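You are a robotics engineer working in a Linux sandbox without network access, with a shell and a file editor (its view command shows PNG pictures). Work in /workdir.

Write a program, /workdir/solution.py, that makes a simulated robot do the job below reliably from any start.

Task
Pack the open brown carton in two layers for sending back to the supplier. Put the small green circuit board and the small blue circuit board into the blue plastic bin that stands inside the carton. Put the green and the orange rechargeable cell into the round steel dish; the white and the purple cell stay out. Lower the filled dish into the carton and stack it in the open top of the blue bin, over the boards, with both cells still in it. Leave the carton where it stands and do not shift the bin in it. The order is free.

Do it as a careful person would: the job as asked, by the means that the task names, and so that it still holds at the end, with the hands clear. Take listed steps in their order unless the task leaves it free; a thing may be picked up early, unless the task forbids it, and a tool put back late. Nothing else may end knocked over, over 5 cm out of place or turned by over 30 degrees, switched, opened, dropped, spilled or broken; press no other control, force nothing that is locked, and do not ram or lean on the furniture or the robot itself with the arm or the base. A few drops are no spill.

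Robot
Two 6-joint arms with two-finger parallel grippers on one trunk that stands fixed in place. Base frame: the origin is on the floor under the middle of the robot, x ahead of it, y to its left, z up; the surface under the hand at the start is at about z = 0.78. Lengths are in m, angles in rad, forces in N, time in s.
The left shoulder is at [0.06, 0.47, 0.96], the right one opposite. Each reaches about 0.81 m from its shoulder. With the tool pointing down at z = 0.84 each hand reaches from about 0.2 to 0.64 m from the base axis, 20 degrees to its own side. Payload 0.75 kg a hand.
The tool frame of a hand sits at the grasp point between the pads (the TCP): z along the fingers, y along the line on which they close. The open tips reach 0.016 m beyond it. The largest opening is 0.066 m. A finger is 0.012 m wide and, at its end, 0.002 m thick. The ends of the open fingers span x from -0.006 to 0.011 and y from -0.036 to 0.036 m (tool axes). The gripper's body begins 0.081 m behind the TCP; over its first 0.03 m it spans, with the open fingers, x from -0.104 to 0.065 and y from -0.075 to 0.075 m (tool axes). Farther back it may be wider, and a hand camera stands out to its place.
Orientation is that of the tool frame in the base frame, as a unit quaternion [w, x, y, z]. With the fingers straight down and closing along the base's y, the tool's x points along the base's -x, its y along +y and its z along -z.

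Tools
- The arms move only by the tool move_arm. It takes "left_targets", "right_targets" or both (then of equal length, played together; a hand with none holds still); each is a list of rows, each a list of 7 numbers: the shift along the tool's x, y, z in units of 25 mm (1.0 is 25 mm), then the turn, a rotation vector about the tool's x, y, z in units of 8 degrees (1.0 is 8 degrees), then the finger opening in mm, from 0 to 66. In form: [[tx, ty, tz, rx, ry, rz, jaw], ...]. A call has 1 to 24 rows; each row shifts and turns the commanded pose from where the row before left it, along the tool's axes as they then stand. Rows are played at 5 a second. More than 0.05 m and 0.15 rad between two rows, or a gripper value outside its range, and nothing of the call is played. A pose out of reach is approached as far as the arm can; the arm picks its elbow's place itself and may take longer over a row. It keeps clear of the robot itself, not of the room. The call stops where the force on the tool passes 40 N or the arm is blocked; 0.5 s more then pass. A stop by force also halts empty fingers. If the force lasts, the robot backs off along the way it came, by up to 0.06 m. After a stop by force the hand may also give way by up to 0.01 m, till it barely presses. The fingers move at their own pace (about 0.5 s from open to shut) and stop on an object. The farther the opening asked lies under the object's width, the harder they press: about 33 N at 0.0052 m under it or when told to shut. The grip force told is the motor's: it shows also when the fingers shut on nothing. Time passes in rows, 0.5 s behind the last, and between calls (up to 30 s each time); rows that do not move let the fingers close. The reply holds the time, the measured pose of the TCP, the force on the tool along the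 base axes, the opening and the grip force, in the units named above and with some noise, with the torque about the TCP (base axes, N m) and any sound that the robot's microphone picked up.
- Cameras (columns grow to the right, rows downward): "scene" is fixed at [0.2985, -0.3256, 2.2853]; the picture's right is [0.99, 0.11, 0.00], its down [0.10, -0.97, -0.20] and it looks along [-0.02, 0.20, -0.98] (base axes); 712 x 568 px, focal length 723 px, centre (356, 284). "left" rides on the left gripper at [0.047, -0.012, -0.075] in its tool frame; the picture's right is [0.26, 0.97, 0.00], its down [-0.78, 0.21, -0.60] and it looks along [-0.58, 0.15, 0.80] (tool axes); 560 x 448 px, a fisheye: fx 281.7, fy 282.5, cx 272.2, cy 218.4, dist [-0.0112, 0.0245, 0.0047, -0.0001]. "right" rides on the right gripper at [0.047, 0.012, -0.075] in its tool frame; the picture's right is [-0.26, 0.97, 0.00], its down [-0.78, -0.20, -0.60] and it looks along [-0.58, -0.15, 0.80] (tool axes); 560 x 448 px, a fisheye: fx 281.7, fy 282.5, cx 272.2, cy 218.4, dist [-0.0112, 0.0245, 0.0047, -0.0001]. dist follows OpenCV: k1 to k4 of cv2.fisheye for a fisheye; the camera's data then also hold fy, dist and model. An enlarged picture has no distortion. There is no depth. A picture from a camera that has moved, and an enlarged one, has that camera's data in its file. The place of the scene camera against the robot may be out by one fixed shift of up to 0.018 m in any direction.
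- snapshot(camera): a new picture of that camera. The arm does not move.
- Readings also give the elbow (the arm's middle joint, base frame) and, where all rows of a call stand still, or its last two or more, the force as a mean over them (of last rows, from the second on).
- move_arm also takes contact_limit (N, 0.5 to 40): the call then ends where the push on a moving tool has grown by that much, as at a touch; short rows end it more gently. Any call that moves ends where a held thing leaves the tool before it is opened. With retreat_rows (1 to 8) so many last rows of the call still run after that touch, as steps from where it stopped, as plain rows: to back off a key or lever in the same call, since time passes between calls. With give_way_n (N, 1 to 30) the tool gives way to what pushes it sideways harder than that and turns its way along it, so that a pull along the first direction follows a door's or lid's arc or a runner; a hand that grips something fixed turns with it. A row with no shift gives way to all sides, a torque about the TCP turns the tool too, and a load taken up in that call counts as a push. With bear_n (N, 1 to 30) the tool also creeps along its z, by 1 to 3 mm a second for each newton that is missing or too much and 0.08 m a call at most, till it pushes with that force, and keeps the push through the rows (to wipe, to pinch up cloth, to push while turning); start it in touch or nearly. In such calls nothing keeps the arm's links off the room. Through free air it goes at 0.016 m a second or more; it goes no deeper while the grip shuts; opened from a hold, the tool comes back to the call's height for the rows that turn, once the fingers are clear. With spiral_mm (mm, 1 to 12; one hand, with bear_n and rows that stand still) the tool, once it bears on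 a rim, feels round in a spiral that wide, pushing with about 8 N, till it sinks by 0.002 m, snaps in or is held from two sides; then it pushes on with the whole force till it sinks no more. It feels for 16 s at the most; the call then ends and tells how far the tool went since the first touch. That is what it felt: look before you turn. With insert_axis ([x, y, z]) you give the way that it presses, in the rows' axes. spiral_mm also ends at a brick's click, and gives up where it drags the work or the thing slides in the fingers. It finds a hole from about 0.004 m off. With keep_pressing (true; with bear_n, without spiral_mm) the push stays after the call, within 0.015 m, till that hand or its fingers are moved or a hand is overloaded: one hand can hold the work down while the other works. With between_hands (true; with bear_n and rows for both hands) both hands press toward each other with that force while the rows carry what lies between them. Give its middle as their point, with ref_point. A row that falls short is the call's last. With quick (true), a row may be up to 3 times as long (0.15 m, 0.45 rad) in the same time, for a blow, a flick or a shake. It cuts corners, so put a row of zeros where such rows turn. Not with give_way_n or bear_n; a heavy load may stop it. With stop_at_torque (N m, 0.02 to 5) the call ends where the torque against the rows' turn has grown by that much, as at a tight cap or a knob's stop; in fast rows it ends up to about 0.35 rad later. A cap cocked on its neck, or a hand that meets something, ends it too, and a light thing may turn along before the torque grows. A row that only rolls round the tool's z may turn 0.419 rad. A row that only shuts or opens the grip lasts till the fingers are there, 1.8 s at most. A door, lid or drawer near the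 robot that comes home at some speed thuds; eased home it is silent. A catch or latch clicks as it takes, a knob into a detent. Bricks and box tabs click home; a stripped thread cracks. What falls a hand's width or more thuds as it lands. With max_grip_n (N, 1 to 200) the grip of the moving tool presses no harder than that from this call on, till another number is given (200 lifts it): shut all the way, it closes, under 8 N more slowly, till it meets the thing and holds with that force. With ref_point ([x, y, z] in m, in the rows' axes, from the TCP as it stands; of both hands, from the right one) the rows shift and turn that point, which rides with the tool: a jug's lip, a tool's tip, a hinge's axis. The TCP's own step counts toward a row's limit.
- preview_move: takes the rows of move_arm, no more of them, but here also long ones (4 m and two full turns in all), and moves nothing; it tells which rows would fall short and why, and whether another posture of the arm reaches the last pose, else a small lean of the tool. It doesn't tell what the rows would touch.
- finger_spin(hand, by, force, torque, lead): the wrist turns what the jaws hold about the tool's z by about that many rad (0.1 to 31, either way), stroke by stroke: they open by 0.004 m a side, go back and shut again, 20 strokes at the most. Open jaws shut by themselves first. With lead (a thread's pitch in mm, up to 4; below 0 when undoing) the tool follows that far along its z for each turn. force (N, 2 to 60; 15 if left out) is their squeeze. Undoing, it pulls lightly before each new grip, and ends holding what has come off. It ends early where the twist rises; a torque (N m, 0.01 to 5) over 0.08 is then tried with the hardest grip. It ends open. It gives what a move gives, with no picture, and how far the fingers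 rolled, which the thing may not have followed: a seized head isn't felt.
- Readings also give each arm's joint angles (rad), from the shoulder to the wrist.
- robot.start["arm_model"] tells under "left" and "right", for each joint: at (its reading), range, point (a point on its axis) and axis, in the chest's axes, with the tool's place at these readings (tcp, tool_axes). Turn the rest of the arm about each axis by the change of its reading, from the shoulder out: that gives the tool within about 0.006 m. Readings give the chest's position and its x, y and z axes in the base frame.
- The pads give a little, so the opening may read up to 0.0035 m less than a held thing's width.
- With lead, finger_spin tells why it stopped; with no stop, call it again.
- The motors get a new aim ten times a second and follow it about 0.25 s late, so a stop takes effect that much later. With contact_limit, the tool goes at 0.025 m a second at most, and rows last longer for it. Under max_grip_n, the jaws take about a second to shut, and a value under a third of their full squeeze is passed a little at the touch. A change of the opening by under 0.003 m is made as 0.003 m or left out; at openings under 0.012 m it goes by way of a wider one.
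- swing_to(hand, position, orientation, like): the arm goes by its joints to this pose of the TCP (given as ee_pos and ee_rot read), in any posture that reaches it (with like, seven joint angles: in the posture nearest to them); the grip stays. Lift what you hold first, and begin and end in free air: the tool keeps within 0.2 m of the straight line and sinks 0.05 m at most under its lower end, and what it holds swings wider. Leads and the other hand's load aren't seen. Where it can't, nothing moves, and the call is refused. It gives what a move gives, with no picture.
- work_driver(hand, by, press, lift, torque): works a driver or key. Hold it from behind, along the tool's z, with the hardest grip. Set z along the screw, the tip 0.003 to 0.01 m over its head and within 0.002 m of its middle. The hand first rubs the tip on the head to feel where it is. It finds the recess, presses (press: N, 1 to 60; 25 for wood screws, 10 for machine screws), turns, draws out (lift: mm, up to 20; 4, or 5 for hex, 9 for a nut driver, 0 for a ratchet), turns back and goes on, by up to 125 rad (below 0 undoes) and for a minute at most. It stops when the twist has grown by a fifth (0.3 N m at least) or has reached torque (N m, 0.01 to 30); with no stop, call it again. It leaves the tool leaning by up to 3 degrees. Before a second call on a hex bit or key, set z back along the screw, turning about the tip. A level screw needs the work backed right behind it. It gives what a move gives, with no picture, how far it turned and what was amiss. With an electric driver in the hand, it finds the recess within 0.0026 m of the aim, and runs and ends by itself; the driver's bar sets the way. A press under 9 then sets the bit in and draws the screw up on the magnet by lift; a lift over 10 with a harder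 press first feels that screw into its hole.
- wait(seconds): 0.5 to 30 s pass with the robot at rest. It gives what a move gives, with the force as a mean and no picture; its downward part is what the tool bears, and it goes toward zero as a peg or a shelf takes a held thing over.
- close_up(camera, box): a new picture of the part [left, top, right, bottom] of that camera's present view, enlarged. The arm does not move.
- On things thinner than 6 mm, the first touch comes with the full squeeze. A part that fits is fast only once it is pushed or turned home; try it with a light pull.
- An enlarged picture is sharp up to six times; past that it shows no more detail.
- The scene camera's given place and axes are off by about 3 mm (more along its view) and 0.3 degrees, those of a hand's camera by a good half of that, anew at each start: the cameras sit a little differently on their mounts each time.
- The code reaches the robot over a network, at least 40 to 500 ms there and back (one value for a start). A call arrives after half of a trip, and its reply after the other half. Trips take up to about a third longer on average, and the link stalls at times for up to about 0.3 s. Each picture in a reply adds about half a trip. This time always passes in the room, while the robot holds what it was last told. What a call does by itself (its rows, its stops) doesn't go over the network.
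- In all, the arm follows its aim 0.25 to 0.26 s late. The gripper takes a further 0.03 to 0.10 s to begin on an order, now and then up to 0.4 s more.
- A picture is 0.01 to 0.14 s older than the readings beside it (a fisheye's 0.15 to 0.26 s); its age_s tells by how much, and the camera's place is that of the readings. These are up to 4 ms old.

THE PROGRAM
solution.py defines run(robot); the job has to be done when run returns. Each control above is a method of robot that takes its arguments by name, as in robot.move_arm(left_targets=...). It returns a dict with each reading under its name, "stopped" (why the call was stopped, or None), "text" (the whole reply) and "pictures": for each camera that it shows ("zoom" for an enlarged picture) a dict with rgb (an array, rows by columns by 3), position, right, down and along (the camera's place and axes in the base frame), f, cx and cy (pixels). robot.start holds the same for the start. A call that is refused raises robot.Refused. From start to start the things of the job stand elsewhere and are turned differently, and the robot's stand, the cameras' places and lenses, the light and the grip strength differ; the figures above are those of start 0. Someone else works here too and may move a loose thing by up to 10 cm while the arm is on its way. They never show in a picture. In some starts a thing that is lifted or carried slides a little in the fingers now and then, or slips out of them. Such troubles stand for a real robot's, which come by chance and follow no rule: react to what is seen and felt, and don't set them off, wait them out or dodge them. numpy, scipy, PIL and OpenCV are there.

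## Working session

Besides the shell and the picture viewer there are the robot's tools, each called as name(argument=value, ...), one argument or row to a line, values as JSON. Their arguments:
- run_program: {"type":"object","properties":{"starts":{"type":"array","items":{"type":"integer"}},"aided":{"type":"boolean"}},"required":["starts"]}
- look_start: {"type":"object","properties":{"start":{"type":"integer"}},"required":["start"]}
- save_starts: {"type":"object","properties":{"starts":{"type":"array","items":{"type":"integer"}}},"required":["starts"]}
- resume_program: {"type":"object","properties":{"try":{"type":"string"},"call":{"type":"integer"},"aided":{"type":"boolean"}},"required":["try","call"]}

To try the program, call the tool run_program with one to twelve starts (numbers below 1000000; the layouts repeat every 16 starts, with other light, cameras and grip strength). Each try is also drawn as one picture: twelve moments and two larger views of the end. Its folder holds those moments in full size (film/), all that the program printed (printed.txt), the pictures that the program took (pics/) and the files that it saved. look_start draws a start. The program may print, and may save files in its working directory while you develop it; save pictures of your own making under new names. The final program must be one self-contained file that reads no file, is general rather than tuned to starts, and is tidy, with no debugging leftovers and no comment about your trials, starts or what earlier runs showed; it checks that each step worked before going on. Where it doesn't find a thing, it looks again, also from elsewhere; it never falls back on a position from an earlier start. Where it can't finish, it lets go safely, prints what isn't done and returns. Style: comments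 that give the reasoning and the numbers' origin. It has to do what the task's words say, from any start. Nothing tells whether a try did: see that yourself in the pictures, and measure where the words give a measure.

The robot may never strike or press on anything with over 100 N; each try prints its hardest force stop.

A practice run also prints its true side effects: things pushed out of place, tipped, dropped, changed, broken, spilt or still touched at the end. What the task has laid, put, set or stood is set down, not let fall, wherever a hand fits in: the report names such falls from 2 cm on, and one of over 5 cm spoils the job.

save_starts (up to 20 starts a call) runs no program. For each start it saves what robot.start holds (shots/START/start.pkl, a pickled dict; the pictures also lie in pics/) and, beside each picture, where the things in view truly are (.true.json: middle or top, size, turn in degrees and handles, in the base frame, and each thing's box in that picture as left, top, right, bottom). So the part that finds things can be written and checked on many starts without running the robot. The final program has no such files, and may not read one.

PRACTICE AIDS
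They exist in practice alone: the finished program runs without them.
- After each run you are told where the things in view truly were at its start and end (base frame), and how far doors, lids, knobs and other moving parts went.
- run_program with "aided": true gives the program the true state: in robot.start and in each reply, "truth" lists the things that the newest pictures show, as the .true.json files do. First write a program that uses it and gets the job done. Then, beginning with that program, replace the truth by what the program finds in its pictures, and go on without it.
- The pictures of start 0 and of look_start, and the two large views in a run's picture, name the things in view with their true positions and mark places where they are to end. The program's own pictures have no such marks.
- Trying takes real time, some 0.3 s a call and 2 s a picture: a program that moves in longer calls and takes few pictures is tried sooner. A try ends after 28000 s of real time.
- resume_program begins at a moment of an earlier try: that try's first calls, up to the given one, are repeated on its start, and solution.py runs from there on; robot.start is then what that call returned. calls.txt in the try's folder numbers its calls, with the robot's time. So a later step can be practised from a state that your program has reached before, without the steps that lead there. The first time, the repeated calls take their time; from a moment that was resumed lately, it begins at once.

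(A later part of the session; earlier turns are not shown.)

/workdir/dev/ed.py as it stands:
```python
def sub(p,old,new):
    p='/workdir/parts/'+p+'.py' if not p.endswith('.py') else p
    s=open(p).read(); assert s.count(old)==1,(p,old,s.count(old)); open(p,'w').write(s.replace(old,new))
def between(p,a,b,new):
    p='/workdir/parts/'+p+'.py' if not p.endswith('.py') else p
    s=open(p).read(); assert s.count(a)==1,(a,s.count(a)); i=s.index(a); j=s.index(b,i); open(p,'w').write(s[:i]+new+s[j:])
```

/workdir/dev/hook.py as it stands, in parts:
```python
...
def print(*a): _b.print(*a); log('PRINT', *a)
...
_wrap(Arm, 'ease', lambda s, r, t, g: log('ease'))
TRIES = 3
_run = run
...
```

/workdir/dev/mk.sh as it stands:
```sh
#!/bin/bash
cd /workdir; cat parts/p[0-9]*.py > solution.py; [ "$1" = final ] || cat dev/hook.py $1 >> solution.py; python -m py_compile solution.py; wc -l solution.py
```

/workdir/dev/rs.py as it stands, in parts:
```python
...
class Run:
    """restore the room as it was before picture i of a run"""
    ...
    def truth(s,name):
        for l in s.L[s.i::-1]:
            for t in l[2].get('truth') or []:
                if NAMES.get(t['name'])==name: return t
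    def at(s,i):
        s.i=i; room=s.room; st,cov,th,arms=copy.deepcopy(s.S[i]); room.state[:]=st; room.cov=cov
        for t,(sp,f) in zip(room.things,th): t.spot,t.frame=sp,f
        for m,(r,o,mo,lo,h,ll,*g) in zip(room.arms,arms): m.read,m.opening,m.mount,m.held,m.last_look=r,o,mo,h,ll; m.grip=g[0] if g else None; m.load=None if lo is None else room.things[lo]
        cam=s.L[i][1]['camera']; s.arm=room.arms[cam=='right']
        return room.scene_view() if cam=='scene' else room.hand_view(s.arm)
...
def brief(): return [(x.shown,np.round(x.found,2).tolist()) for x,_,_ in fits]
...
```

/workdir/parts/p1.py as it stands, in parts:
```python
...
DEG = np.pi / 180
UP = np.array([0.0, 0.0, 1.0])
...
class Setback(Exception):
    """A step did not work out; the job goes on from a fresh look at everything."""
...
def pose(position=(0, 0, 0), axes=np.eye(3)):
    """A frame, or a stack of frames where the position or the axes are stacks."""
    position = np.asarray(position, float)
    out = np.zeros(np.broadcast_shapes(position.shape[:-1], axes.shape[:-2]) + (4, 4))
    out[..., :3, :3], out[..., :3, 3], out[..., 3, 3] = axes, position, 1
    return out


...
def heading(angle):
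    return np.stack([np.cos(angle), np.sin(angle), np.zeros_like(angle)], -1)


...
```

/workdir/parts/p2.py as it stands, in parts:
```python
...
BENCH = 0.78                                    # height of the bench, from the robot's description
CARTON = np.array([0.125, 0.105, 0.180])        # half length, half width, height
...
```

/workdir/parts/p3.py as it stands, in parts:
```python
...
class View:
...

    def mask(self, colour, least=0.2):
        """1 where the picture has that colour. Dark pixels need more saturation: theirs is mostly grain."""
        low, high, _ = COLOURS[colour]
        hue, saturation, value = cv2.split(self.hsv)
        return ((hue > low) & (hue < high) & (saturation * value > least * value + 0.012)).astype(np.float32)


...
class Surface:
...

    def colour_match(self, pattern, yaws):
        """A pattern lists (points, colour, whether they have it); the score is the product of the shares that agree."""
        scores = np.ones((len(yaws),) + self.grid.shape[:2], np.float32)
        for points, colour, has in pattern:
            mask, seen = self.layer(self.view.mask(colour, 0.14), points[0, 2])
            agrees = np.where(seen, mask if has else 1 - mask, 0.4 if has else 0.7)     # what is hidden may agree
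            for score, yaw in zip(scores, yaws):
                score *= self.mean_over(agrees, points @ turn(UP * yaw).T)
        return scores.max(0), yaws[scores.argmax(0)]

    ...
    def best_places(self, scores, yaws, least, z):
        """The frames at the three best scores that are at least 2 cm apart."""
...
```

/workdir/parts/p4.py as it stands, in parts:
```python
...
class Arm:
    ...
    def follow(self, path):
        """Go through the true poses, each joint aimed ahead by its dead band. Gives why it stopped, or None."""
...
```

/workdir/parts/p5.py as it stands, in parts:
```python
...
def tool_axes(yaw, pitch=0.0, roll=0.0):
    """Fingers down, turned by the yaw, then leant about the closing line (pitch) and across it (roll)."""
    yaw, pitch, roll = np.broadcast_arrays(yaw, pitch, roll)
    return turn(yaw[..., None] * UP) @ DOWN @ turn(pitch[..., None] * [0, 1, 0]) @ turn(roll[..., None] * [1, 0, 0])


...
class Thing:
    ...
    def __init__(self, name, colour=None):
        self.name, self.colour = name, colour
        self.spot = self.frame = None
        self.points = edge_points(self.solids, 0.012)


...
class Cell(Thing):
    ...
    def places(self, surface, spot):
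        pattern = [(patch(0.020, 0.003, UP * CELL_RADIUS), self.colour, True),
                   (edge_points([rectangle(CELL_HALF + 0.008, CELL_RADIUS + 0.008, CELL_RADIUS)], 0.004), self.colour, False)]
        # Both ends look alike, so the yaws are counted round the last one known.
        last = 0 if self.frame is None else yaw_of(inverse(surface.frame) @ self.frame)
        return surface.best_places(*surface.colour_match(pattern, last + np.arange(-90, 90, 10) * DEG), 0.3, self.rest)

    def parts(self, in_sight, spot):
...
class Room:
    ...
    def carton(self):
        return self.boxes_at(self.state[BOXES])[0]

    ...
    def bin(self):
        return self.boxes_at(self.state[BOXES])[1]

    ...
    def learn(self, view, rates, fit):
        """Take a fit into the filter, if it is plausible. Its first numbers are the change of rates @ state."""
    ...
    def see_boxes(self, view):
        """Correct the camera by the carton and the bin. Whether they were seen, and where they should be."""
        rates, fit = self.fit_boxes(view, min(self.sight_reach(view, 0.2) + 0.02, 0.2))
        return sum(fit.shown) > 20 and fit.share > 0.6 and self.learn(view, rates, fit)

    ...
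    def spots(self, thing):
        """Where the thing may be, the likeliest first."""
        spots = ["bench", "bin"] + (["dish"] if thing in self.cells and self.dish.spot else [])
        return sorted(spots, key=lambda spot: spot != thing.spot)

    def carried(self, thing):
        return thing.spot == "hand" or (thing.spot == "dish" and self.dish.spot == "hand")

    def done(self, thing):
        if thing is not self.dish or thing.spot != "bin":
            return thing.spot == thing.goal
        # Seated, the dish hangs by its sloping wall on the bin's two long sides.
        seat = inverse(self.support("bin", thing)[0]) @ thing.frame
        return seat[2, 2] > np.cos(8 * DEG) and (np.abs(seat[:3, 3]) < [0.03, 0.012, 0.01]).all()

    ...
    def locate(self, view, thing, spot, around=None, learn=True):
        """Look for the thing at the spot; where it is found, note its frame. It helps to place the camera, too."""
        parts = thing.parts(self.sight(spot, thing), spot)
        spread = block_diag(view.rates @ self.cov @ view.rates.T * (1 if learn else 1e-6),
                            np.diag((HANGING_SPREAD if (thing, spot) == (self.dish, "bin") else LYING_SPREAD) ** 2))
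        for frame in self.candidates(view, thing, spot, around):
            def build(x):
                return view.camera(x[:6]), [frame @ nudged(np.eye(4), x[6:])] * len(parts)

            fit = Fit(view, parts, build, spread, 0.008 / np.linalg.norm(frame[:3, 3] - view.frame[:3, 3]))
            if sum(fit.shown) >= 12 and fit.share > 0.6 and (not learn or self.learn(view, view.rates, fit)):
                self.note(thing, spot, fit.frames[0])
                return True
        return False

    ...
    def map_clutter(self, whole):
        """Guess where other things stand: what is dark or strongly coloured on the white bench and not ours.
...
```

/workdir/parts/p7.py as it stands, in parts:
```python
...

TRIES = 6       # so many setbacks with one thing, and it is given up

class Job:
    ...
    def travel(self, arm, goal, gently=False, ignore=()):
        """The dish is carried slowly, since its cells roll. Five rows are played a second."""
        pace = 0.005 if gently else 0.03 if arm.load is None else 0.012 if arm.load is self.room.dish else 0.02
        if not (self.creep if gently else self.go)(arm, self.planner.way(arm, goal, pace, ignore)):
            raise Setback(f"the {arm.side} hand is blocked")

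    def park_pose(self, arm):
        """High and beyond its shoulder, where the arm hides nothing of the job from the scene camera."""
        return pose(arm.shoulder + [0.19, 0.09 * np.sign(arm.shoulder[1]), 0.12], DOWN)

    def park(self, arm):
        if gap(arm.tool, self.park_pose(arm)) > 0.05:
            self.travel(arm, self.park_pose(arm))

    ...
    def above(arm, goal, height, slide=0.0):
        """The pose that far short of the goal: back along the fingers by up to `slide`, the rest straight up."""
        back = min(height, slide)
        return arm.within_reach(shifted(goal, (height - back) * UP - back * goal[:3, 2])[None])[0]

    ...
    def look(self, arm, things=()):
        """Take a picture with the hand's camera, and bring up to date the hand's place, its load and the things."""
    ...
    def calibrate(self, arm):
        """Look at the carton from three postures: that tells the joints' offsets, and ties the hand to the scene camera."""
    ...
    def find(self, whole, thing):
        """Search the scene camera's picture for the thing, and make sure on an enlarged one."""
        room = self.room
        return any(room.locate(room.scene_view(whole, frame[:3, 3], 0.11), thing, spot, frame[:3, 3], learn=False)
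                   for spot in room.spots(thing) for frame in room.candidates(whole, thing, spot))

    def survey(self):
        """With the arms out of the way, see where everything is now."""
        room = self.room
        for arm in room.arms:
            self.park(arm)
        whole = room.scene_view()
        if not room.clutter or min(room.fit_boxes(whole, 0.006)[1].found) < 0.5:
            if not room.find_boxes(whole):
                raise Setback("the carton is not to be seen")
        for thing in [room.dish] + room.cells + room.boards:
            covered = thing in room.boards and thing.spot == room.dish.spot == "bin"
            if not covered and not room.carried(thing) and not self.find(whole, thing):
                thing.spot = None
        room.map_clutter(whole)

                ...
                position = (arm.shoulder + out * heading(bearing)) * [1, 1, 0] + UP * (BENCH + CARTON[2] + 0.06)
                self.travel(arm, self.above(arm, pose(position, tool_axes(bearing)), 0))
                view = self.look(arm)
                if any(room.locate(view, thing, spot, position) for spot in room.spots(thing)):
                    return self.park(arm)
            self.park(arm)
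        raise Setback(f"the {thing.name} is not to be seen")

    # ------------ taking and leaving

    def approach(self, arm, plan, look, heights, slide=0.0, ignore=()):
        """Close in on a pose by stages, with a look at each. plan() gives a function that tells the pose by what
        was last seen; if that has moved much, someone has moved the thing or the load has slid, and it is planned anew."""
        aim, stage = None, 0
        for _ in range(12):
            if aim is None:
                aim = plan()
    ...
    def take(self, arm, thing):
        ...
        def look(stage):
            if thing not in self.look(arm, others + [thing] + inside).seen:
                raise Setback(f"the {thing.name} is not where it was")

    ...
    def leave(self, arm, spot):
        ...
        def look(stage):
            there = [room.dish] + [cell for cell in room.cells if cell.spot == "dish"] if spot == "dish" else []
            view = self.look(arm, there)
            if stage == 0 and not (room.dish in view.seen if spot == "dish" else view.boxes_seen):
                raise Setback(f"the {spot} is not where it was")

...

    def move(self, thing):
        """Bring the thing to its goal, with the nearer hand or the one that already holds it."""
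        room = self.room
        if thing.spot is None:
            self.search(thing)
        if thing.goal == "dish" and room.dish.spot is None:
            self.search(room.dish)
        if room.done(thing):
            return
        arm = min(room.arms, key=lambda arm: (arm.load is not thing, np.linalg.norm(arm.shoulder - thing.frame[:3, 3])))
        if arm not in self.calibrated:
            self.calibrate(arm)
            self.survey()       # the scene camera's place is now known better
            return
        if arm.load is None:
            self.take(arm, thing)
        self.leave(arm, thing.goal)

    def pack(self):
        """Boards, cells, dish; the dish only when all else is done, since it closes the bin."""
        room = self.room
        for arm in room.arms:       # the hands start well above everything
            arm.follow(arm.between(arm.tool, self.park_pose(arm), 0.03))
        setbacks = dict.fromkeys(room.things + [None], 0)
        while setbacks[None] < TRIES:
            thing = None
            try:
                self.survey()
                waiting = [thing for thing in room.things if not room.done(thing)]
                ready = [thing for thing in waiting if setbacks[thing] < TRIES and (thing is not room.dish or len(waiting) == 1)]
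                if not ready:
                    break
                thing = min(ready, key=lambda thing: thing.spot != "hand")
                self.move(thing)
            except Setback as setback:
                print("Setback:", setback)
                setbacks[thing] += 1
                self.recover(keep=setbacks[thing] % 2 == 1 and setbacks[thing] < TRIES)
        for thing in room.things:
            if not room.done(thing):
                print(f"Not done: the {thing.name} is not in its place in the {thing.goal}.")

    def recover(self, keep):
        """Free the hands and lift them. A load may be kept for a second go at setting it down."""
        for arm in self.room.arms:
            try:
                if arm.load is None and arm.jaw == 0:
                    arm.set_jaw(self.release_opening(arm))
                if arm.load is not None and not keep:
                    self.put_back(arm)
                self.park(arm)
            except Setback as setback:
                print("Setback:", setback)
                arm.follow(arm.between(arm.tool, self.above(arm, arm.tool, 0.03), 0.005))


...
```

```bash
cd /workdir; python - <<'E'
exec(open('dev/ed.py').read())
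sub('p3','''    def colour_match(self, pattern, yaws):''','''    def colour_match(self, pattern, yaws, saturation=0.14):''')
sub('p3','self.view.mask(colour, 0.14)','self.view.mask(colour, saturation)')
sub('p3','def mask(self, colour, least=0.2):','def mask(self, colour, least):')
sub('p5','''        return surface.best_places(*surface.colour_match(pattern, last + np.arange(-90, 90, 10) * DEG), 0.3, self.rest)
''','''        yaws = last + np.arange(-90, 90, 10) * DEG
        if spot != "dish":
            return surface.best_places(*surface.colour_match(pattern, yaws), 0.3, self.rest)
        # The steel mirrors a cell, but paler than its wrap, whose saturation is 0.7 (orange) or 0.45 (green).
        saturation = 0.45 if self.colour == "orange" else 0.28
        return surface.best_places(*surface.colour_match(pattern, yaws, saturation), 0.3, self.rest)
''')
sub('p5','''        self.spot = self.frame = None
''','''        self.spot = self.frame = None
        self.tries = 0
''')
sub('p5','''            if sum(fit.shown) >= 12 and fit.share > 0.6 and (not learn or self.learn(view, view.rates, fit)):
''','''            # A few edge points could be anything's. In the dish, mirror images blur a cell's sides.
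            enough = fit.share * sum(fit.shown) >= (11 if learn else 22) and fit.share > (0.45 if spot == "dish" else 0.6)
            if enough and (not learn or self.learn(view, view.rates, fit)):
''')
between('p7','        for thing in [room.dish] + room.cells + room.boards:\n            covered','    # ------------ taking and leaving','''        things = [thing for thing in [room.dish] + room.cells + room.boards if not room.carried(thing)]
        for thing in things:
            if thing.spot == "dish" and room.dish.spot is None:
                thing.spot = None
            elif not self.find(whole, thing) and not (thing in room.boards and thing.spot == "bin"):
                thing.spot = None       # but a board in the bin may lie in the shade, behind a wall or under the dish
        room.map_clutter(whole)
        for thing in things:
            if thing.spot is None and thing.tries < TRIES:
                self.search(thing)

    def search(self, thing):
        """Look for a thing that the scene camera doesn't show, with the hands' cameras: into the carton, behind it and about the bench."""
        room = self.room
        last = room.carton if thing.frame is None else thing.frame
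        for arm in sorted(room.arms, key=lambda arm: (arm.load is not None, np.linalg.norm(arm.shoulder - last[:3, 3]))):
            self.calibrate(arm)
            to_carton = room.carton[:3, 3] - arm.shoulder
            inwards = np.sign(to_carton[1])
            stands = [(np.arctan2(to_carton[1], to_carton[0]), np.linalg.norm(to_carton[:2]) - back) for back in (0.05, 0.25)]
            for bearing, out in stands + [(inwards * angle * DEG, 0.28) for angle in (25, 0, -25)]:
                position = (arm.shoulder + out * heading(bearing)) * [1, 1, 0] + UP * (BENCH + CARTON[2] + 0.06)
                self.travel(arm, self.above(arm, pose(position, tool_axes(bearing)), 0))
                view = self.look(arm)
                if any(room.locate(view, thing, spot, position) for spot in room.spots(thing)):
                    return self.park(arm)
            self.park(arm)

''')
between('p7','    def move(self','    def recover(','''    def move(self, thing):
        """Bring the thing to its goal, with the nearer hand or the one that already holds it."""
        room = self.room
        for needed in [thing] + [room.dish] * (thing.goal == "dish"):
            if needed.spot is None:
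                raise Setback(f"the {needed.name} is not to be seen")
        arm = min(room.arms, key=lambda arm: (arm.load is not thing, np.linalg.norm(arm.shoulder - thing.frame[:3, 3])))
        if arm not in self.calibrated:
            self.calibrate(arm)
            self.survey()       # the scene camera's place is now known better
            return self.move(thing)
        if arm.load is None:
            self.take(arm, thing)
        self.leave(arm, thing.goal)

    def pack(self):
        """Boards, cells, dish; the dish only when all else is done, since it closes the bin."""
        room = self.room
        for arm in room.arms:       # the hands start well above everything
            arm.follow(arm.between(arm.tool, self.park_pose(arm), 0.03))
        failed_surveys = 0
        while failed_surveys < TRIES:
            thing = None
            try:
                self.survey()
                waiting = [thing for thing in room.things if not room.done(thing)]
                ready = [thing for thing in waiting if thing.tries < TRIES and (thing is not room.dish or len(waiting) == 1)]
                if not ready:
                    break
                thing = min(ready, key=lambda thing: thing.spot != "hand")
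                thing.tries += 1
                self.move(thing)
            except Setback as setback:
                print("Setback:", setback)
                failed_surveys += thing is None
                self.recover(keep=thing is not None and thing.tries % 2 == 1 and thing.tries < TRIES)
        for thing in room.things:
            if not room.done(thing):
                print(f"Not done: the {thing.name} is not in its place in the {thing.goal}.")

''')
sub('p7','TRIES = 6       # so many setbacks with one thing, and it is given up','TRIES = 6       # so many goes at one thing, and it is given up')
sub('p7','''            there = [room.dish] + [cell for cell in room.cells if cell.spot == "dish"] if spot == "dish" else []
            view = self.look(arm, there)
''','''            there = [other for other in room.things if other.spot == spot and thing is not room.dish]
            view = self.look(arm, [room.dish] * (spot == "dish") + there)
''')
sub('dev/hook.py','TRIES = 3','TRIES = 4')
E
python /tmp/a.py >/dev/null; cat > /tmp/a.py <<'E'
exec(open('/workdir/dev/rs.py').read())
for run,i,name in (('014_start0',195,'orange cell'),('014_start0',222,'orange cell'),('014_start0',252,'orange cell'),('014_start13',251,'orange cell'),('014_start13',254,'orange cell'),('014_start13',278,'orange cell')):
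    R=Run(run); v=R.at(i); room=R.room
    if v.dist is not None: room.see_boxes(v); room.locate(v,room.dish,room.dish.spot,room.dish.frame[:3,3])
    for th in room.cells:
        fits.clear(); r=room.locate(v,th,'dish',learn=v.dist is not None); print(run,i,th.name,r,brief(),th.frame[:3,3]*1000,R.truth(th.name)['centre'])
E
python /tmp/a.py; dev/mk.sh
```

```text
014_start0 195 green cell True [([28], [0.82])] [ 273.3 -313.2  801. ] [0.276, -0.315, 0.801]
014_start0 195 orange cell True [([29], [0.83])] [ 246.9 -281.3  801. ] [0.248, -0.285, 0.801]
014_start0 222 green cell True [([52], [0.92])] [357.2  31.6 893.6] [0.363, 0.03, 0.89]
014_start0 222 orange cell True [([51], [0.63])] [362.6  45.5 892.8] [0.373, 0.041, 0.89]
014_start0 252 green cell True [([24], [0.88])] [355.3  33.1 892.5] [0.363, 0.03, 0.89]
014_start0 252 orange cell False [([17], [0.59])] [298.  -24.6 795. ] [0.373, 0.041, 0.89]
014_start13 251 green cell True [([30], [0.8])] [ 321.8 -240.   801. ] [0.321, -0.237, 0.801]
014_start13 251 orange cell True [([21], [0.86])] [ 353.1 -210.2  801. ] [0.353, -0.209, 0.801]
014_start13 254 green cell True [([32], [0.78])] [ 321.7 -239.   801. ] [0.321, -0.237, 0.801]
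014_start13 254 orange cell True [([20], [0.75])] [ 352.8 -209.3  801. ] [0.353, -0.209, 0.801]
014_start13 278 green cell True [([51], [0.86])] [382.9  97.2 899.9] [0.383, 0.1, 0.896]
014_start13 278 orange cell True [([51], [0.63])] [396.9  98.2 899.9] [0.397, 0.1, 0.895]
1559 solution.py
```

run_program(
  starts=[1,3,4,6],
  aided=true,
)

```text
start 1: the program ran to its end; ended at 499 s after 303 calls; force stops 4, the hardest at 42 N; side effects: none; picture: runs/015_start1/film.png
truly, at the start (base frame, m): green relay board middle [0.287, 0.187, 0.791], turned 34.0 degrees; repair bin middle [0.34, -0.001, 0.846], turned -86.0 degrees; burnt blue relay board middle [0.407, 0.324, 0.791], turned -127.0 degrees; green rechargeable cell middle [0.413, -0.321, 0.787], turned -180.0 degrees; screw dish top [0.276, -0.261, 0.794], turned -111.0 degrees; orange rechargeable cell middle [0.385, -0.396, 0.787], turned 130.0 degrees; steel parts dish middle [0.276, -0.261, 0.801], turned -111.0 degrees; open carton middle [0.34, 0.0, 0.87], turned -3.0 degrees; power transistor middle [0.506, 0.02, 0.782], turned -90.0 degrees; large blue capacitor middle [0.53, 0.17, 0.822], turned -90.0 degrees; yellow capacitor discharger middle [0.541, 0.085, 0.788], turned -90.0 degrees; power transistor middle [0.536, 0.02, 0.782], turned -90.0 degrees; fresh carbon filter cassette middle [0.55, -0.07, 0.787], turned -90.0 degrees; power transistor middle [0.566, 0.02, 0.782], turned -90.0 degrees; white rechargeable cell middle [0.58, -0.29, 0.787], turned -90.0 degrees; purple rechargeable cell middle [0.58, -0.33, 0.787], turned -90.0 degrees
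truly, at the end (base frame, m): green relay board middle [0.299, -0.015, 0.799], turned -87.0 degrees; repair bin middle [0.34, -0.001, 0.846], turned -86.0 degrees; burnt blue relay board middle [0.382, 0.014, 0.799], turned 94.0 degrees; green rechargeable cell middle [0.275, -0.237, 0.801], turned 128.0 degrees; screw dish top [0.277, -0.261, 0.794], turned -111.0 degrees; orange rechargeable cell middle [0.28, -0.262, 0.801], turned 135.0 degrees; steel parts dish middle [0.277, -0.261, 0.801], turned -111.0 degrees; red probe lead middle [0.337, 0.684, 0.787]; black probe lead middle [0.36, 0.711, 0.79]; flux brush middle [0.495, -0.453, 0.784], turned -90.0 degrees; soldering iron stand middle [0.575, 0.49, 0.808], turned -90.0 degrees
truly, parts that move: multimeter dial turns from 0 (shut) to 120 (open) degrees: 0 at the start, 0 to 0 on the way, 0 at the end; test fan rotor turns from 0 (shut) to 360 (open) degrees: 0 at the start, 0 to 0 on the way, 0 at the end; multimeter light button slides from 0 (shut) to 2 (open) mm: -0 at the start, -0 to -0 on the way, -0 at the end; preheater dial turns from 0 (shut) to 140 (open) degrees: 0 at the start, 0 to 0 on the way, 0 at the end; charger spring contact slides from 0 (shut) to 4 (open) mm: -0 at the start, -0 to -0 on the way, -0 at the end
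Setback: the right hand has no room or reach to take the green cell
Setback: the green cell is not where it was
Setback: the green cell is not where it was
Setback: the orange cell does not get down to its place
Setback: the orange cell does not get down to its place
Setback: the orange cell does not get down to its place
Not done: the green cell is not in its place in the dish.
Not done: the dish is not in its place in the bin.

start 3: the program ran to its end; ended at 373 s after 271 calls; force stops 0; side effects: none; picture: runs/015_start3/film.png
truly, at the start (base frame, m): green relay board middle [0.257, 0.336, 0.791], turned 67.0 degrees; repair bin middle [0.34, -0.001, 0.846], turned -86.0 degrees; burnt blue relay board middle [0.326, 0.234, 0.791], turned -8.0 degrees; green rechargeable cell middle [0.425, -0.183, 0.787], turned -83.0 degrees; screw dish top [0.261, -0.229, 0.794], turned 4.0 degrees; orange rechargeable cell middle [0.433, -0.407, 0.787], turned 155.0 degrees; steel parts dish middle [0.261, -0.229, 0.801], turned 4.0 degrees; open carton middle [0.34, 0.0, 0.87], turned -3.0 degrees; power transistor middle [0.507, 0.02, 0.782], turned -90.0 degrees; large blue capacitor middle [0.53, 0.17, 0.822], turned -90.0 degrees; yellow capacitor discharger middle [0.541, 0.085, 0.788], turned -90.0 degrees; power transistor middle [0.537, 0.02, 0.782], turned -90.0 degrees; fresh carbon filter cassette middle [0.55, -0.07, 0.787], turned -90.0 degrees; power transistor middle [0.567, 0.02, 0.782], turned -90.0 degrees
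truly, at the end (base frame, m): green relay board middle [0.285, 0.0, 0.799], turned 74.0 degrees; repair bin middle [0.34, -0.001, 0.846], turned -86.0 degrees; burnt blue relay board middle [0.386, 0.014, 0.799], turned 94.0 degrees; green rechargeable cell middle [0.37, 0.04, 0.893], turned -119.0 degrees; screw dish top [0.341, -0.002, 0.888], turned -54.0 degrees; orange rechargeable cell middle [0.353, 0.03, 0.894], turned -113.0 degrees; steel parts dish middle [0.341, -0.002, 0.895], turned -54.0 degrees; red probe lead middle [0.337, 0.684, 0.787]; black probe lead middle [0.36, 0.711, 0.79]; flux brush middle [0.495, -0.453, 0.784], turned -90.0 degrees; soldering iron stand middle [0.575, 0.49, 0.808], turned -90.0 degrees
truly, parts that move: multimeter dial turns from 0 (shut) to 120 (open) degrees: 0 at the start, 0 to 0 on the way, 0 at the end; test fan rotor turns from 0 (shut) to 360 (open) degrees: 0 at the start, 0 to 0 on the way, 0 at the end; preheater dial turns from 0 (shut) to 140 (open) degrees: 0 at the start, 0 to 0 on the way, 0 at the end
Setback: the blue board slipped out of the fingers
Setback: the fingers do not get down to the dish

start 4: the program ran to its end; ended at 374 s after 237 calls; force stops 0; side effects: none; picture: runs/015_start4/film.png
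truly, at the start (base frame, m): green relay board middle [0.41, 0.256, 0.791], turned -5.0 degrees; repair bin middle [0.34, 0.049, 0.846], turned -86.0 degrees; burnt blue relay board middle [0.379, 0.356, 0.791], turned 165.0 degrees; green rechargeable cell middle [0.458, -0.244, 0.787], turned 167.0 degrees; screw dish top [0.283, -0.19, 0.794], turned -92.0 degrees; orange rechargeable cell middle [0.367, -0.307, 0.787], turned -60.0 degrees; steel parts dish middle [0.283, -0.19, 0.801], turned -92.0 degrees; open carton middle [0.34, 0.05, 0.87], turned -3.0 degrees; power transistor middle [0.507, 0.07, 0.782], turned -90.0 degrees; large blue capacitor middle [0.53, 0.22, 0.822], turned -90.0 degrees; yellow capacitor discharger middle [0.541, 0.135, 0.788], turned -90.0 degrees; power transistor middle [0.537, 0.07, 0.782], turned -90.0 degrees; fresh carbon filter cassette middle [0.55, -0.02, 0.787], turned -90.0 degrees; power transistor middle [0.567, 0.07, 0.782], turned -90.0 degrees
truly, at the end (base frame, m): green relay board middle [0.386, 0.062, 0.799], turned 92.0 degrees; repair bin middle [0.34, 0.049, 0.846], turned -86.0 degrees; burnt blue relay board middle [0.298, 0.036, 0.799], turned -86.0 degrees; green rechargeable cell middle [0.353, 0.085, 0.89], turned 89.0 degrees; screw dish top [0.345, 0.048, 0.885], turned -151.0 degrees; orange rechargeable cell middle [0.345, 0.099, 0.89], turned 90.0 degrees; steel parts dish middle [0.345, 0.048, 0.892], turned -151.0 degrees; red probe lead middle [0.337, 0.734, 0.787]; black probe lead middle [0.36, 0.761, 0.79]; flux brush middle [0.495, -0.403, 0.784], turned -90.0 degrees; soldering iron stand middle [0.575, 0.54, 0.808], turned -90.0 degrees; soldering iron middle [0.586, 0.54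, 0.823], turned -90.0 degrees
truly, parts that move: test fan rotor turns from 0 (shut) to 360 (open) degrees: 0 at the start, 0 to 0 on the way, 0 at the end; preheater dial turns from 0 (shut) to 140 (open) degrees: 0 at the start, 0 to 0 on the way, 0 at the end; charger spring contact slides from 0 (shut) to 4 (open) mm: -0 at the start, -0 to -0 on the way, -0 at the end

start 6: the program ran to its end; ended at 451 s after 267 calls; force stops 0; side effects: none; picture: runs/015_start6/film.png
truly, at the start (base frame, m): green relay board middle [0.263, 0.269, 0.791], turned -144.0 degrees; repair bin middle [0.34, -0.001, 0.846], turned -86.0 degrees; burnt blue relay board middle [0.407, 0.25, 0.791], turned -7.0 degrees; green rechargeable cell middle [0.435, -0.282, 0.787], turned 140.0 degrees; screw dish top [0.279, -0.241, 0.794], turned -175.0 degrees; orange rechargeable cell middle [0.397, -0.21, 0.787], turned 170.0 degrees; steel parts dish middle [0.279, -0.241, 0.801], turned -175.0 degrees; open carton middle [0.34, 0.0, 0.87], turned -3.0 degrees; large blue capacitor middle [0.53, 0.17, 0.822], turned -90.0 degrees; power transistor middle [0.506, 0.02, 0.782], turned -90.0 degrees; yellow capacitor discharger middle [0.541, 0.085, 0.788], turned -90.0 degrees; fresh carbon filter cassette middle [0.55, -0.07, 0.787], turned -90.0 degrees; power transistor middle [0.536, 0.02, 0.782], turned -90.0 degrees; white rechargeable cell middle [0.58, -0.29, 0.787], turned -90.0 degrees; power transistor middle [0.566, 0.02, 0.782], turned -90.0 degrees; purple rechargeable cell middle [0.58, -0.33, 0.787], turned -90.0 degrees
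truly, at the end (base frame, m): green relay board middle [0.298, -0.013, 0.799], turned -88.0 degrees; repair bin middle [0.34, -0.001, 0.846], turned -86.0 degrees; burnt blue relay board middle [0.385, 0.011, 0.799], turned 90.0 degrees; green rechargeable cell middle [0.349, 0.049, 0.892], turned 85.0 degrees; screw dish top [0.345, -0.002, 0.887], turned 128.0 degrees; orange rechargeable cell middle [0.349, 0.035, 0.893], turned -100.0 degrees; steel parts dish middle [0.345, -0.002, 0.894], turned 128.0 degrees; red probe lead middle [0.337, 0.684, 0.787]; black probe lead middle [0.36, 0.711, 0.79]; flux brush middle [0.495, -0.453, 0.784], turned -90.0 degrees; soldering iron stand middle [0.575, 0.49, 0.808], turned -90.0 degrees
truly, parts that move: multimeter dial turns from 0 (shut) to 120 (open) degrees: 0 at the start, 0 to 0 on the way, 0 at the end; test fan rotor turns from 0 (shut) to 360 (open) degrees: 0 at the start, 0 to 0 on the way, 0 at the end; multimeter light button slides from 0 (shut) to 2 (open) mm: -0 at the start, -0 to -0 on the way, -0 at the end; preheater dial turns from 0 (shut) to 140 (open) degrees: 0 at the start, 0 to 0 on the way, 0 at the end; charger spring contact slides from 0 (shut) to 4 (open) mm: -0 at the start, -0 to -0 on the way, -0 at the end
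Setback: the right hand has no room or reach to take the green cell
```

```bash
cd /workdir; sed -n '/take the green cell/,$p' runs/015_start1/log.txt | grep -v "boxes\|board bin" | cut -c1-190 | head -120
```

```text
214.2 #120 plan take the green cell [ 413.3 -316.6  797. ] yaw -90 tilt 0.1 open 34 clear [29.8 56. ] strain -0.45
223.7 #122 look right [ 410.8 -319.9  880.7] yaw -90 tilt 1.1 open 33.9 off [ 1.7  0.1 -0.3 -3.9 -1.1 -0.6] [ 1.  -1.5 -1. ]
223.7 #122   locate green cell bench True ['32:1.00'] [ 416.1 -321.3  787. ] yaw -90 tilt 0.0 true [ 413. -321.  787.] yaw -180.0 tilt 0 z [0.78, 0.794]
230.0 #125 creep [1.5 0.8 0.9]
230.0 #126 look right [ 415.9 -316.7  827.8] yaw -90 tilt 0.2 open 33.9 off [ 1.7  0.1 -0.3 -3.9 -1.1 -0.6] []
230.0 #126   locate green cell bench True ['45:0.93'] [ 416.  -321.2  787. ] yaw -90 tilt 0.0 true [ 413. -321.  787.] yaw -180.0 tilt 0 z [0.78, 0.794]
234.0 #128 creep [0.4 1.2]
235.5 #129 creep [0.5]
235.5 #129 lowered [-0.2  0.1 -0.3] [0.4, 0.4, 6.5]
237.5 #130 jaw 0 0.0128
240.1 #132 look right [ 417.2 -316.1  826.2] yaw -89 tilt 0.5 open 12.8 off [ 1.7  0.1 -0.3 -3.9 -1.1 -0.6] []
240.1 #132   load True ['32:0.78', '32:0.81'] held [5.  0.1 8.7] [ 417.2 -321.   817.4] yaw -88 tilt 4.3 true [ 414. -320.  817.] yaw -180.0 tilt 2 z [0.81, 0.825]
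240.1 #132 plan set the green cell down [ 280.7 -257.7  810.4] yaw -136 tilt 3.7 open 24 clear [33.2 51.9] strain -0.43
244.0 #134 look right [ 280.3 -258.2  891.3] yaw -136 tilt 3.3 open 12.8 off [ 1.7  0.1 -0.3 -3.9 -1.1 -0.6] []
244.0 #134   load True ['34:0.82'] held [5.3 0.2 9.2] [ 276.  -262.1  882.4] yaw -135 tilt 2.6 true [ 273. -260.  882.] yaw 134.0 tilt 4 z [0.873, 0.891]
244.0 #134   locate dish bench True ['116:0.89'] [ 277.2 -263.4  780. ] yaw 1 tilt 0.0 true [ 276. -261.  801.] yaw -111.0 tilt 0 z [0.78, 0.822]
250.5 #137 creep [1.7 1.7 1.4]
250.5 #138 look right [ 280.8 -260.8  835.4] yaw -133 tilt 0.8 open 12.8 off [ 1.7  0.2 -0.3 -3.9 -1.  -0.7] []
250.5 #138   load True ['32:0.94'] held [5.  0.3 9.1] [ 277.  -264.2  826.3] yaw -133 tilt 0.4 true [ 275. -263.  825.] yaw 137.0 tilt 3 z [0.818, 0.833]
250.5 #138   locate dish bench True ['142:0.94'] [ 277.1 -263.   780. ] yaw -1 tilt 0.1 true [ 276. -261.  801.] yaw -111.0 tilt 0 z [0.78, 0.822]
252.9 #139 creep [0.7]
254.7 #140 creep [0.6]
254.7 #140 lowered [ 0.3  0.3 -0.4] [-0.7, 0.6, 9.4]
256.5 #141 jaw 0.0238 0.0234
260.6 #144 look right [ 280.3 -260.4  901.9] yaw -135 tilt 1.2 open 24.0 off [ 1.7  0.2 -0.2 -3.9 -1.1 -0.7] []
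260.6 #144   locate dish bench True ['132:0.86'] [ 277.3 -263.5  780. ] yaw -0 tilt 0.1 true [ 276. -261.  801.] yaw -111.0 tilt 0 z [0.78, 0.822]
260.6 #144   locate green cell dish True ['31:1.00'] [ 275.2 -260.6  801. ] yaw -135 tilt 0.1 true [ 273. -259.  801.] yaw 135.0 tilt 23 z [0.792, 0.811]
264.8 #147   locate dish bench True ['325:0.90'] [ 277.4 -261.6  780. ] yaw -1 tilt 0.1 true [ 276. -261.  801.] yaw -111.0 tilt 0 z [0.78, 0.822]
264.8 #148   locate green cell bench False ['35:0.60', '25:0.60', '19:0.58']  true [ 273. -259.  801.] yaw 135.0 tilt 23 z [0.792, 0.811]
264.8 #149   locate green cell bench False ['35:0.60', '25:0.56', '19:0.58']  true [ 273. -259.  801.] yaw 135.0 tilt 23 z [0.792, 0.811]
264.8 #150   locate green cell bench False ['34:0.59', '25:0.56', '20:0.60']  true [ 273. -259.  801.] yaw 135.0 tilt 23 z [0.792, 0.811]
264.8 #151   locate green cell bin False ['52:0.37', '52:0.48', '52:0.50']  true [ 273. -259.  801.] yaw 135.0 tilt 23 z [0.792, 0.811]
264.8 #152   locate green cell bin False ['51:0.49', '51:0.39', '51:0.49']  true [ 273. -259.  801.] yaw 135.0 tilt 23 z [0.792, 0.811]
264.8 #153   locate green cell bin False ['51:0.41', '52:0.48', '51:0.49']  true [ 273. -259.  801.] yaw 135.0 tilt 23 z [0.792, 0.811]
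264.8 #154   locate orange cell bench True ['51:0.94'] [ 386.9 -395.8  787. ] yaw 40 tilt 0.0 true [ 385. -396.  787.] yaw 130.0 tilt 0 z [0.78, 0.794]
278.9 #158 look right [ 317.2  -42.4 1006.1] yaw -121 tilt 1.7 open 24.0 off [ 1.7  0.2 -0.3 -3.9 -1.  -0.7] []
278.9 #158   locate green cell bench False ['0:0.00', '3:0.00', '4:0.00']  true [ 273. -259.  801.] yaw 135.0 tilt 23 z [0.792, 0.811]
278.9 #158   locate green cell bin True ['19:0.63'] [306.8 -53.6 795. ] yaw -177 tilt 0.0 true [ 273. -259.  801.] yaw 135.0 tilt 23 z [0.792, 0.811]
284.5 #159 PRINT Setback: the right hand has no room or reach to take the green cell
284.5 #161   locate dish bench True ['325:0.91'] [ 277.4 -261.7  780. ] yaw -1 tilt 0.1 true [ 276. -261.  801.] yaw -111.0 tilt 0 z [0.78, 0.822]
284.5 #162   locate green cell bin False ['52:0.37', '51:0.53', '52:0.52']  true [ 273. -259.  801.] yaw 135.0 tilt 23 z [0.792, 0.811]
284.5 #163   locate green cell bin False ['51:0.51', '51:0.33', '51:0.51']  true [ 273. -259.  801.] yaw 135.0 tilt 23 z [0.792, 0.811]
284.5 #164   locate green cell bin False ['51:0.53', '51:0.33', '51:0.49']  true [ 273. -259.  801.] yaw 135.0 tilt 23 z [0.792, 0.811]
284.5 #165   locate green cell bench False ['35:0.60', '25:0.56', '21:0.57']  true [ 273. -259.  801.] yaw 135.0 tilt 23 z [0.792, 0.811]
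284.5 #166   locate green cell bench False ['34:0.62', '25:0.56', '22:0.59']  true [ 273. -259.  801.] yaw 135.0 tilt 23 z [0.792, 0.811]
284.5 #167   locate green cell bench True ['35:0.63'] [ 565.9 -431.5  787. ] yaw -90 tilt 0.0 true [ 273. -259.  801.] yaw 135.0 tilt 23 z [0.792, 0.811]
284.5 #168   locate orange cell bench True ['51:0.94'] [ 386.9 -395.9  787. ] yaw 40 tilt 0.0 true [ 385. -396.  787.] yaw 130.0 tilt 0 z [0.78, 0.794]
284.5 #170 plan take the green cell [ 565.9 -427.5  797. ] yaw -90 tilt 0.1 open 34 clear [87. 24.] strain -0.44
298.3 #172 look right [ 566.2 -431.5  879.6] yaw -91 tilt 0.9 open 33.9 off [ 1.7  0.2 -0.3 -3.9 -1.1 -0.6] []
298.3 #172   locate green cell bench False ['22:0.50', '31:0.39', '32:0.44']  true [ 273. -259.  801.] yaw 135.0 tilt 23 z [0.792, 0.811]
298.3 #172 PRINT Setback: the green cell is not where it was
303.1 #175   locate dish bench True ['325:0.92'] [ 277.4 -261.7  780. ] yaw -1 tilt 0.1 true [ 276. -261.  801.] yaw -111.0 tilt 0 z [0.78, 0.822]
303.1 #176   locate green cell bench False ['35:0.60', '25:0.12', '19:0.58']  true [ 273. -259.  801.] yaw 135.0 tilt 23 z [0.792, 0.811]
303.1 #177   locate green cell bench True ['34:0.65'] [ 565.9 -431.6  787. ] yaw -91 tilt 0.0 true [ 273. -259.  801.] yaw 135.0 tilt 23 z [0.792, 0.811]
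303.1 #178   locate orange cell bench True ['51:0.94'] [ 386.9 -395.9  787. ] yaw 40 tilt 0.0 true [ 385. -396.  787.] yaw 130.0 tilt 0 z [0.78, 0.794]
303.1 #180 plan take the green cell [ 565.9 -427.6  797. ] yaw -91 tilt 0.1 open 34 clear [86.9 24. ] strain -0.44
313.6 #182 look right [ 564.  -429.4  879.4] yaw -91 tilt 1.0 open 33.9 off [ 1.7  0.2 -0.3 -3.9 -1.1 -0.6] []
313.6 #182   locate green cell bench False ['22:0.41', '31:0.42', '32:0.44']  true [ 273. -259.  801.] yaw 135.0 tilt 23 z [0.792, 0.811]
313.6 #182 PRINT Setback: the green cell is not where it was
318.4 #185   locate dish bench True ['325:0.92'] [ 277.4 -261.7  780. ] yaw -1 tilt 0.1 true [ 276. -261.  801.] yaw -111.0 tilt 0 z [0.78, 0.822]
318.4 #186   locate green cell bench False ['35:0.60', '26:0.12', '19:0.58']  true [ 273. -259.  801.] yaw 135.0 tilt 23 z [0.792, 0.811]
318.4 #187   locate green cell bench False ['34:0.62', '25:0.56', '20:0.60']  true [ 273. -259.  801.] yaw 135.0 tilt 23 z [0.792, 0.811]
318.4 #188   locate green cell bench False ['35:0.60', '25:0.16', '19:0.58']  true [ 273. -259.  801.] yaw 135.0 tilt 23 z [0.792, 0.811]
318.4 #189   locate green cell bin False ['51:0.43', '52:0.48', '51:0.49']  true [ 273. -259.  801.] yaw 135.0 tilt 23 z [0.792, 0.811]
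318.4 #190   locate green cell bin False ['51:0.45', '51:0.49', '51:0.39']  true [ 273. -259.  801.] yaw 135.0 tilt 23 z [0.792, 0.811]
318.4 #191   locate green cell bin False ['51:0.47', '51:0.49', '52:0.37']  true [ 273. -259.  801.] yaw 135.0 tilt 23 z [0.792, 0.811]
318.4 #192   locate orange cell bench True ['51:0.94'] [ 386.9 -395.9  787. ] yaw 40 tilt 0.0 true [ 385. -396.  787.] yaw 130.0 tilt 0 z [0.78, 0.794]
318.4 #194 plan take the orange cell [ 390.  -393.3  797. ] yaw -140 tilt 0.0 open 34 clear [52.4 57.4] strain -0.36
331.3 #196 look right [ 388.8 -396.7  883.5] yaw -140 tilt 1.0 open 33.9 off [ 1.7  0.2 -0.3 -3.9 -1.1 -0.6] []
331.3 #196   locate orange cell bench True ['31:1.00'] [ 387.5 -396.7  787. ] yaw 41 tilt 0.0 true [ 385. -396.  787.] yaw 130.0 tilt 0 z [0.78, 0.794]
337.7 #199 creep [1.3 1.1 1.4]
337.7 #200 look right [ 391.8 -394.3  827.5] yaw -140 tilt 0.4 open 33.9 off [ 1.7  0.2 -0.3 -3.9 -1.1 -0.6] []
337.7 #200   locate orange cell bench True ['45:0.96'] [ 387.9 -396.5  787. ] yaw 41 tilt 0.0 true [ 385. -396.  787.] yaw 130.0 tilt 0 z [0.78, 0.794]
341.7 #202 creep [1.  0.6]
343.3 #203 creep [0.4]
343.3 #203 lowered [ 0.3 -0.1 -0.2] [3.6, -0.1, 7.1]
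345.2 #204 jaw 0 0.0128
347.7 #206 look right [ 393.2 -392.8  827.1] yaw -139 tilt 0.5 open 12.8 off [ 1.7  0.2 -0.3 -3.9 -1.1 -0.6] []
347.7 #206   load True ['31:0.94'] held [3.5 0.4 9.6] [ 390.4 -394.8  817.5] yaw 41 tilt 0.9 true [ 387. -394.  818.] yaw 131.0 tilt 1 z [0.811, 0.826]
347.7 #206 plan set the orange cell down [ 280.2 -259.6  811.6] yaw -138 tilt 0.3 open 24 clear [36.3 49.4] strain -0.36
351.7 #208 look right [ 281.  -261.5  892.8] yaw -138 tilt 0.5 open 12.8 off [ 1.7  0.2 -0.3 -3.9 -1.1 -0.6] []
351.7 #208   load True ['33:0.76', '33:0.73', '31:0.87'] held [3.6 0.6 9.5] [ 277.8 -263.6  883.3] yaw 42 tilt 0.8 true [ 275. -262.  883.] yaw 132.0 tilt 1 z [0.875, 0.89]
351.7 #208   locate dish bench True ['114:0.93'] [ 277.8 -262.9  780. ] yaw -0 tilt 0.0 true [ 276. -261.  801.] yaw -111.0 tilt 0 z [0.78, 0.822]
358.2 #211 creep [2.8 1.2 1.5]
358.2 #212 look right [ 280.3 -261.1  835.2] yaw -137 tilt 1.1 open 12.8 off [ 1.7  0.2 -0.3 -3.9 -1.1 -0.7] []
358.2 #212   load True ['31:0.94'] held [3.8 0.4 9.2] [ 277.1 -263.4  826. ] yaw 43 tilt 0.7 true [ 275. -262.  825.] yaw 132.0 tilt 3 z [0.817, 0.832]
358.2 #212   locate dish bench True ['147:0.97'] [ 277.7 -263.2  780. ] yaw 1 tilt 0.1 true [ 276. -261.  801.] yaw -111.0 tilt 0 z [0.78, 0.822]
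360.6 #213 creep [3.4]
362.5 #214 STOPPED stopped in row 4 (right hand): the force on the tool passed its limit at 40 N (the readings are from after the stop); the commanded pose is now the me
362.5 #214 creep [12.9]
362.5 #214 lowered [ 2.8  2.7 12.2] [3.5, 3.8, 4.9]
362.5 #214 PRINT Setback: the orange cell does not get down to its place
367.8 #217   locate dish bench True ['325:0.93'] [ 277.6 -261.5  780. ] yaw -1 tilt 0.1 true [ 276. -261.  801.] yaw -111.0 tilt 0 z [0.78, 0.822]
367.8 #218   locate green cell bench False ['35:0.60', '25:0.56', '19:0.58']  true [ 272. -256.  801.] yaw 135.0 tilt 46 z [0.791, 0.811]
367.8 #219   locate green cell bench False ['34:0.62', '25:0.56', '20:0.60']  true [ 272. -256.  801.] yaw 135.0 tilt 46 z [0.791, 0.811]
367.8 #220   locate green cell bench False ['35:0.57', '25:0.56', '19:0.58']  true [ 272. -256.  801.] yaw 135.0 tilt 46 z [0.791, 0.811]
367.8 #221   locate green cell bin False ['51:0.45', '51:0.51', '51:0.49']  true [ 272. -256.  801.] yaw 135.0 tilt 46 z [0.791, 0.811]
367.8 #222   locate green cell bin False ['51:0.47', '51:0.49', '51:0.49']  true [ 272. -256.  801.] yaw 135.0 tilt 46 z [0.791, 0.811]
367.8 #223   locate green cell bin False ['51:0.45', '51:0.49', '51:0.49']  true [ 272. -256.  801.] yaw 135.0 tilt 46 z [0.791, 0.811]
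367.8 #225 plan set the orange cell down [ 280.7 -259.2  811.2] yaw -138 tilt 0.6 open 24 clear [35.8 49.4] strain -0.35
381.2 #227 look right [ 281.4 -264.5  889.4] yaw -138 tilt 0.9 open 12.8 off [ 1.7  0.2 -0.3 -3.9 -1.1 -0.7] []
381.2 #227   load True ['34:0.76', '34:0.79', '34:0.79', '34:0.76', '31:0.87'] held [3.7 0.5 9.7] [ 278.3 -266.7  879.8] yaw 42 tilt 2.5 true [ 276. -264.  879.] yaw 131.0 tilt 14 z [0.87, 0
381.2 #227   locate dish bench True ['115:0.90'] [ 278.  -262.9  780. ] yaw -1 tilt 0.0 true [ 276. -261.  801.] yaw -111.0 tilt 0 z [0.78, 0.822]
387.8 #230 creep [2.4 0.6 0.8]
387.8 #231 look right [ 281.1 -260.3  837. ] yaw -138 tilt 1.7 open 12.8 off [ 1.7  0.3 -0.3 -3.9 -1.1 -0.7] []
387.8 #231   load True ['32:0.88'] held [3.7 0.5 9.6] [ 278.2 -262.2  827.2] yaw 42 tilt 0.6 true [ 276. -261.  826.] yaw 131.0 tilt 15 z [0.817, 0.835]
387.8 #231   locate dish bench True ['133:0.97'] [ 278.1 -262.3  780. ] yaw -0 tilt 0.1 true [ 276. -261.  801.] yaw -111.0 tilt 0 z [0.78, 0.822]
390.4 #232 creep [2.5]
392.2 #233 STOPPED stopped in row 4 (right hand): the force on the tool passed its limit at 40 N (the readings are from after the stop); the commanded pose is now the me
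392.2 #233 creep [13.6]
392.2 #233 lowered [ 2.6  3.2 12.8] [4.0, 2.0, 4.7]
392.2 #233 PRINT Setback: the orange cell does not get down to its place
397.9 #235 creep [2.1]
399.4 #236 creep [2.7]
400.8 #237 lowered [ 1.9 -0.1  0.8] [0.4, 0.3, 13.9]
402.5 #238 jaw 0.0238 0.0237
408.6 #242   locate dish bench True ['325:0.91'] [ 277.7 -261.3  780. ] yaw -1 tilt 0.1 true [ 276. -261.  801.] yaw -111.0 tilt 0 z [0.78, 0.822]
408.6 #243   locate green cell bench False ['35:0.60', '25:0.56', '19:0.58']  true [ 274. -253.  801.] yaw 135.0 tilt 45 z [0.791, 0.811]
408.6 #244   locate green cell bench False ['34:0.62', '25:0.56', '20:0.60']  true [ 274. -253.  801.] yaw 135.0 tilt 45 z [0.791, 0.811]
408.6 #245   locate green cell bench False ['35:0.57', '25:0.56', '19:0.58']  true [ 274. -253.  801.] yaw 135.0 tilt 45 z [0.791, 0.811]
```

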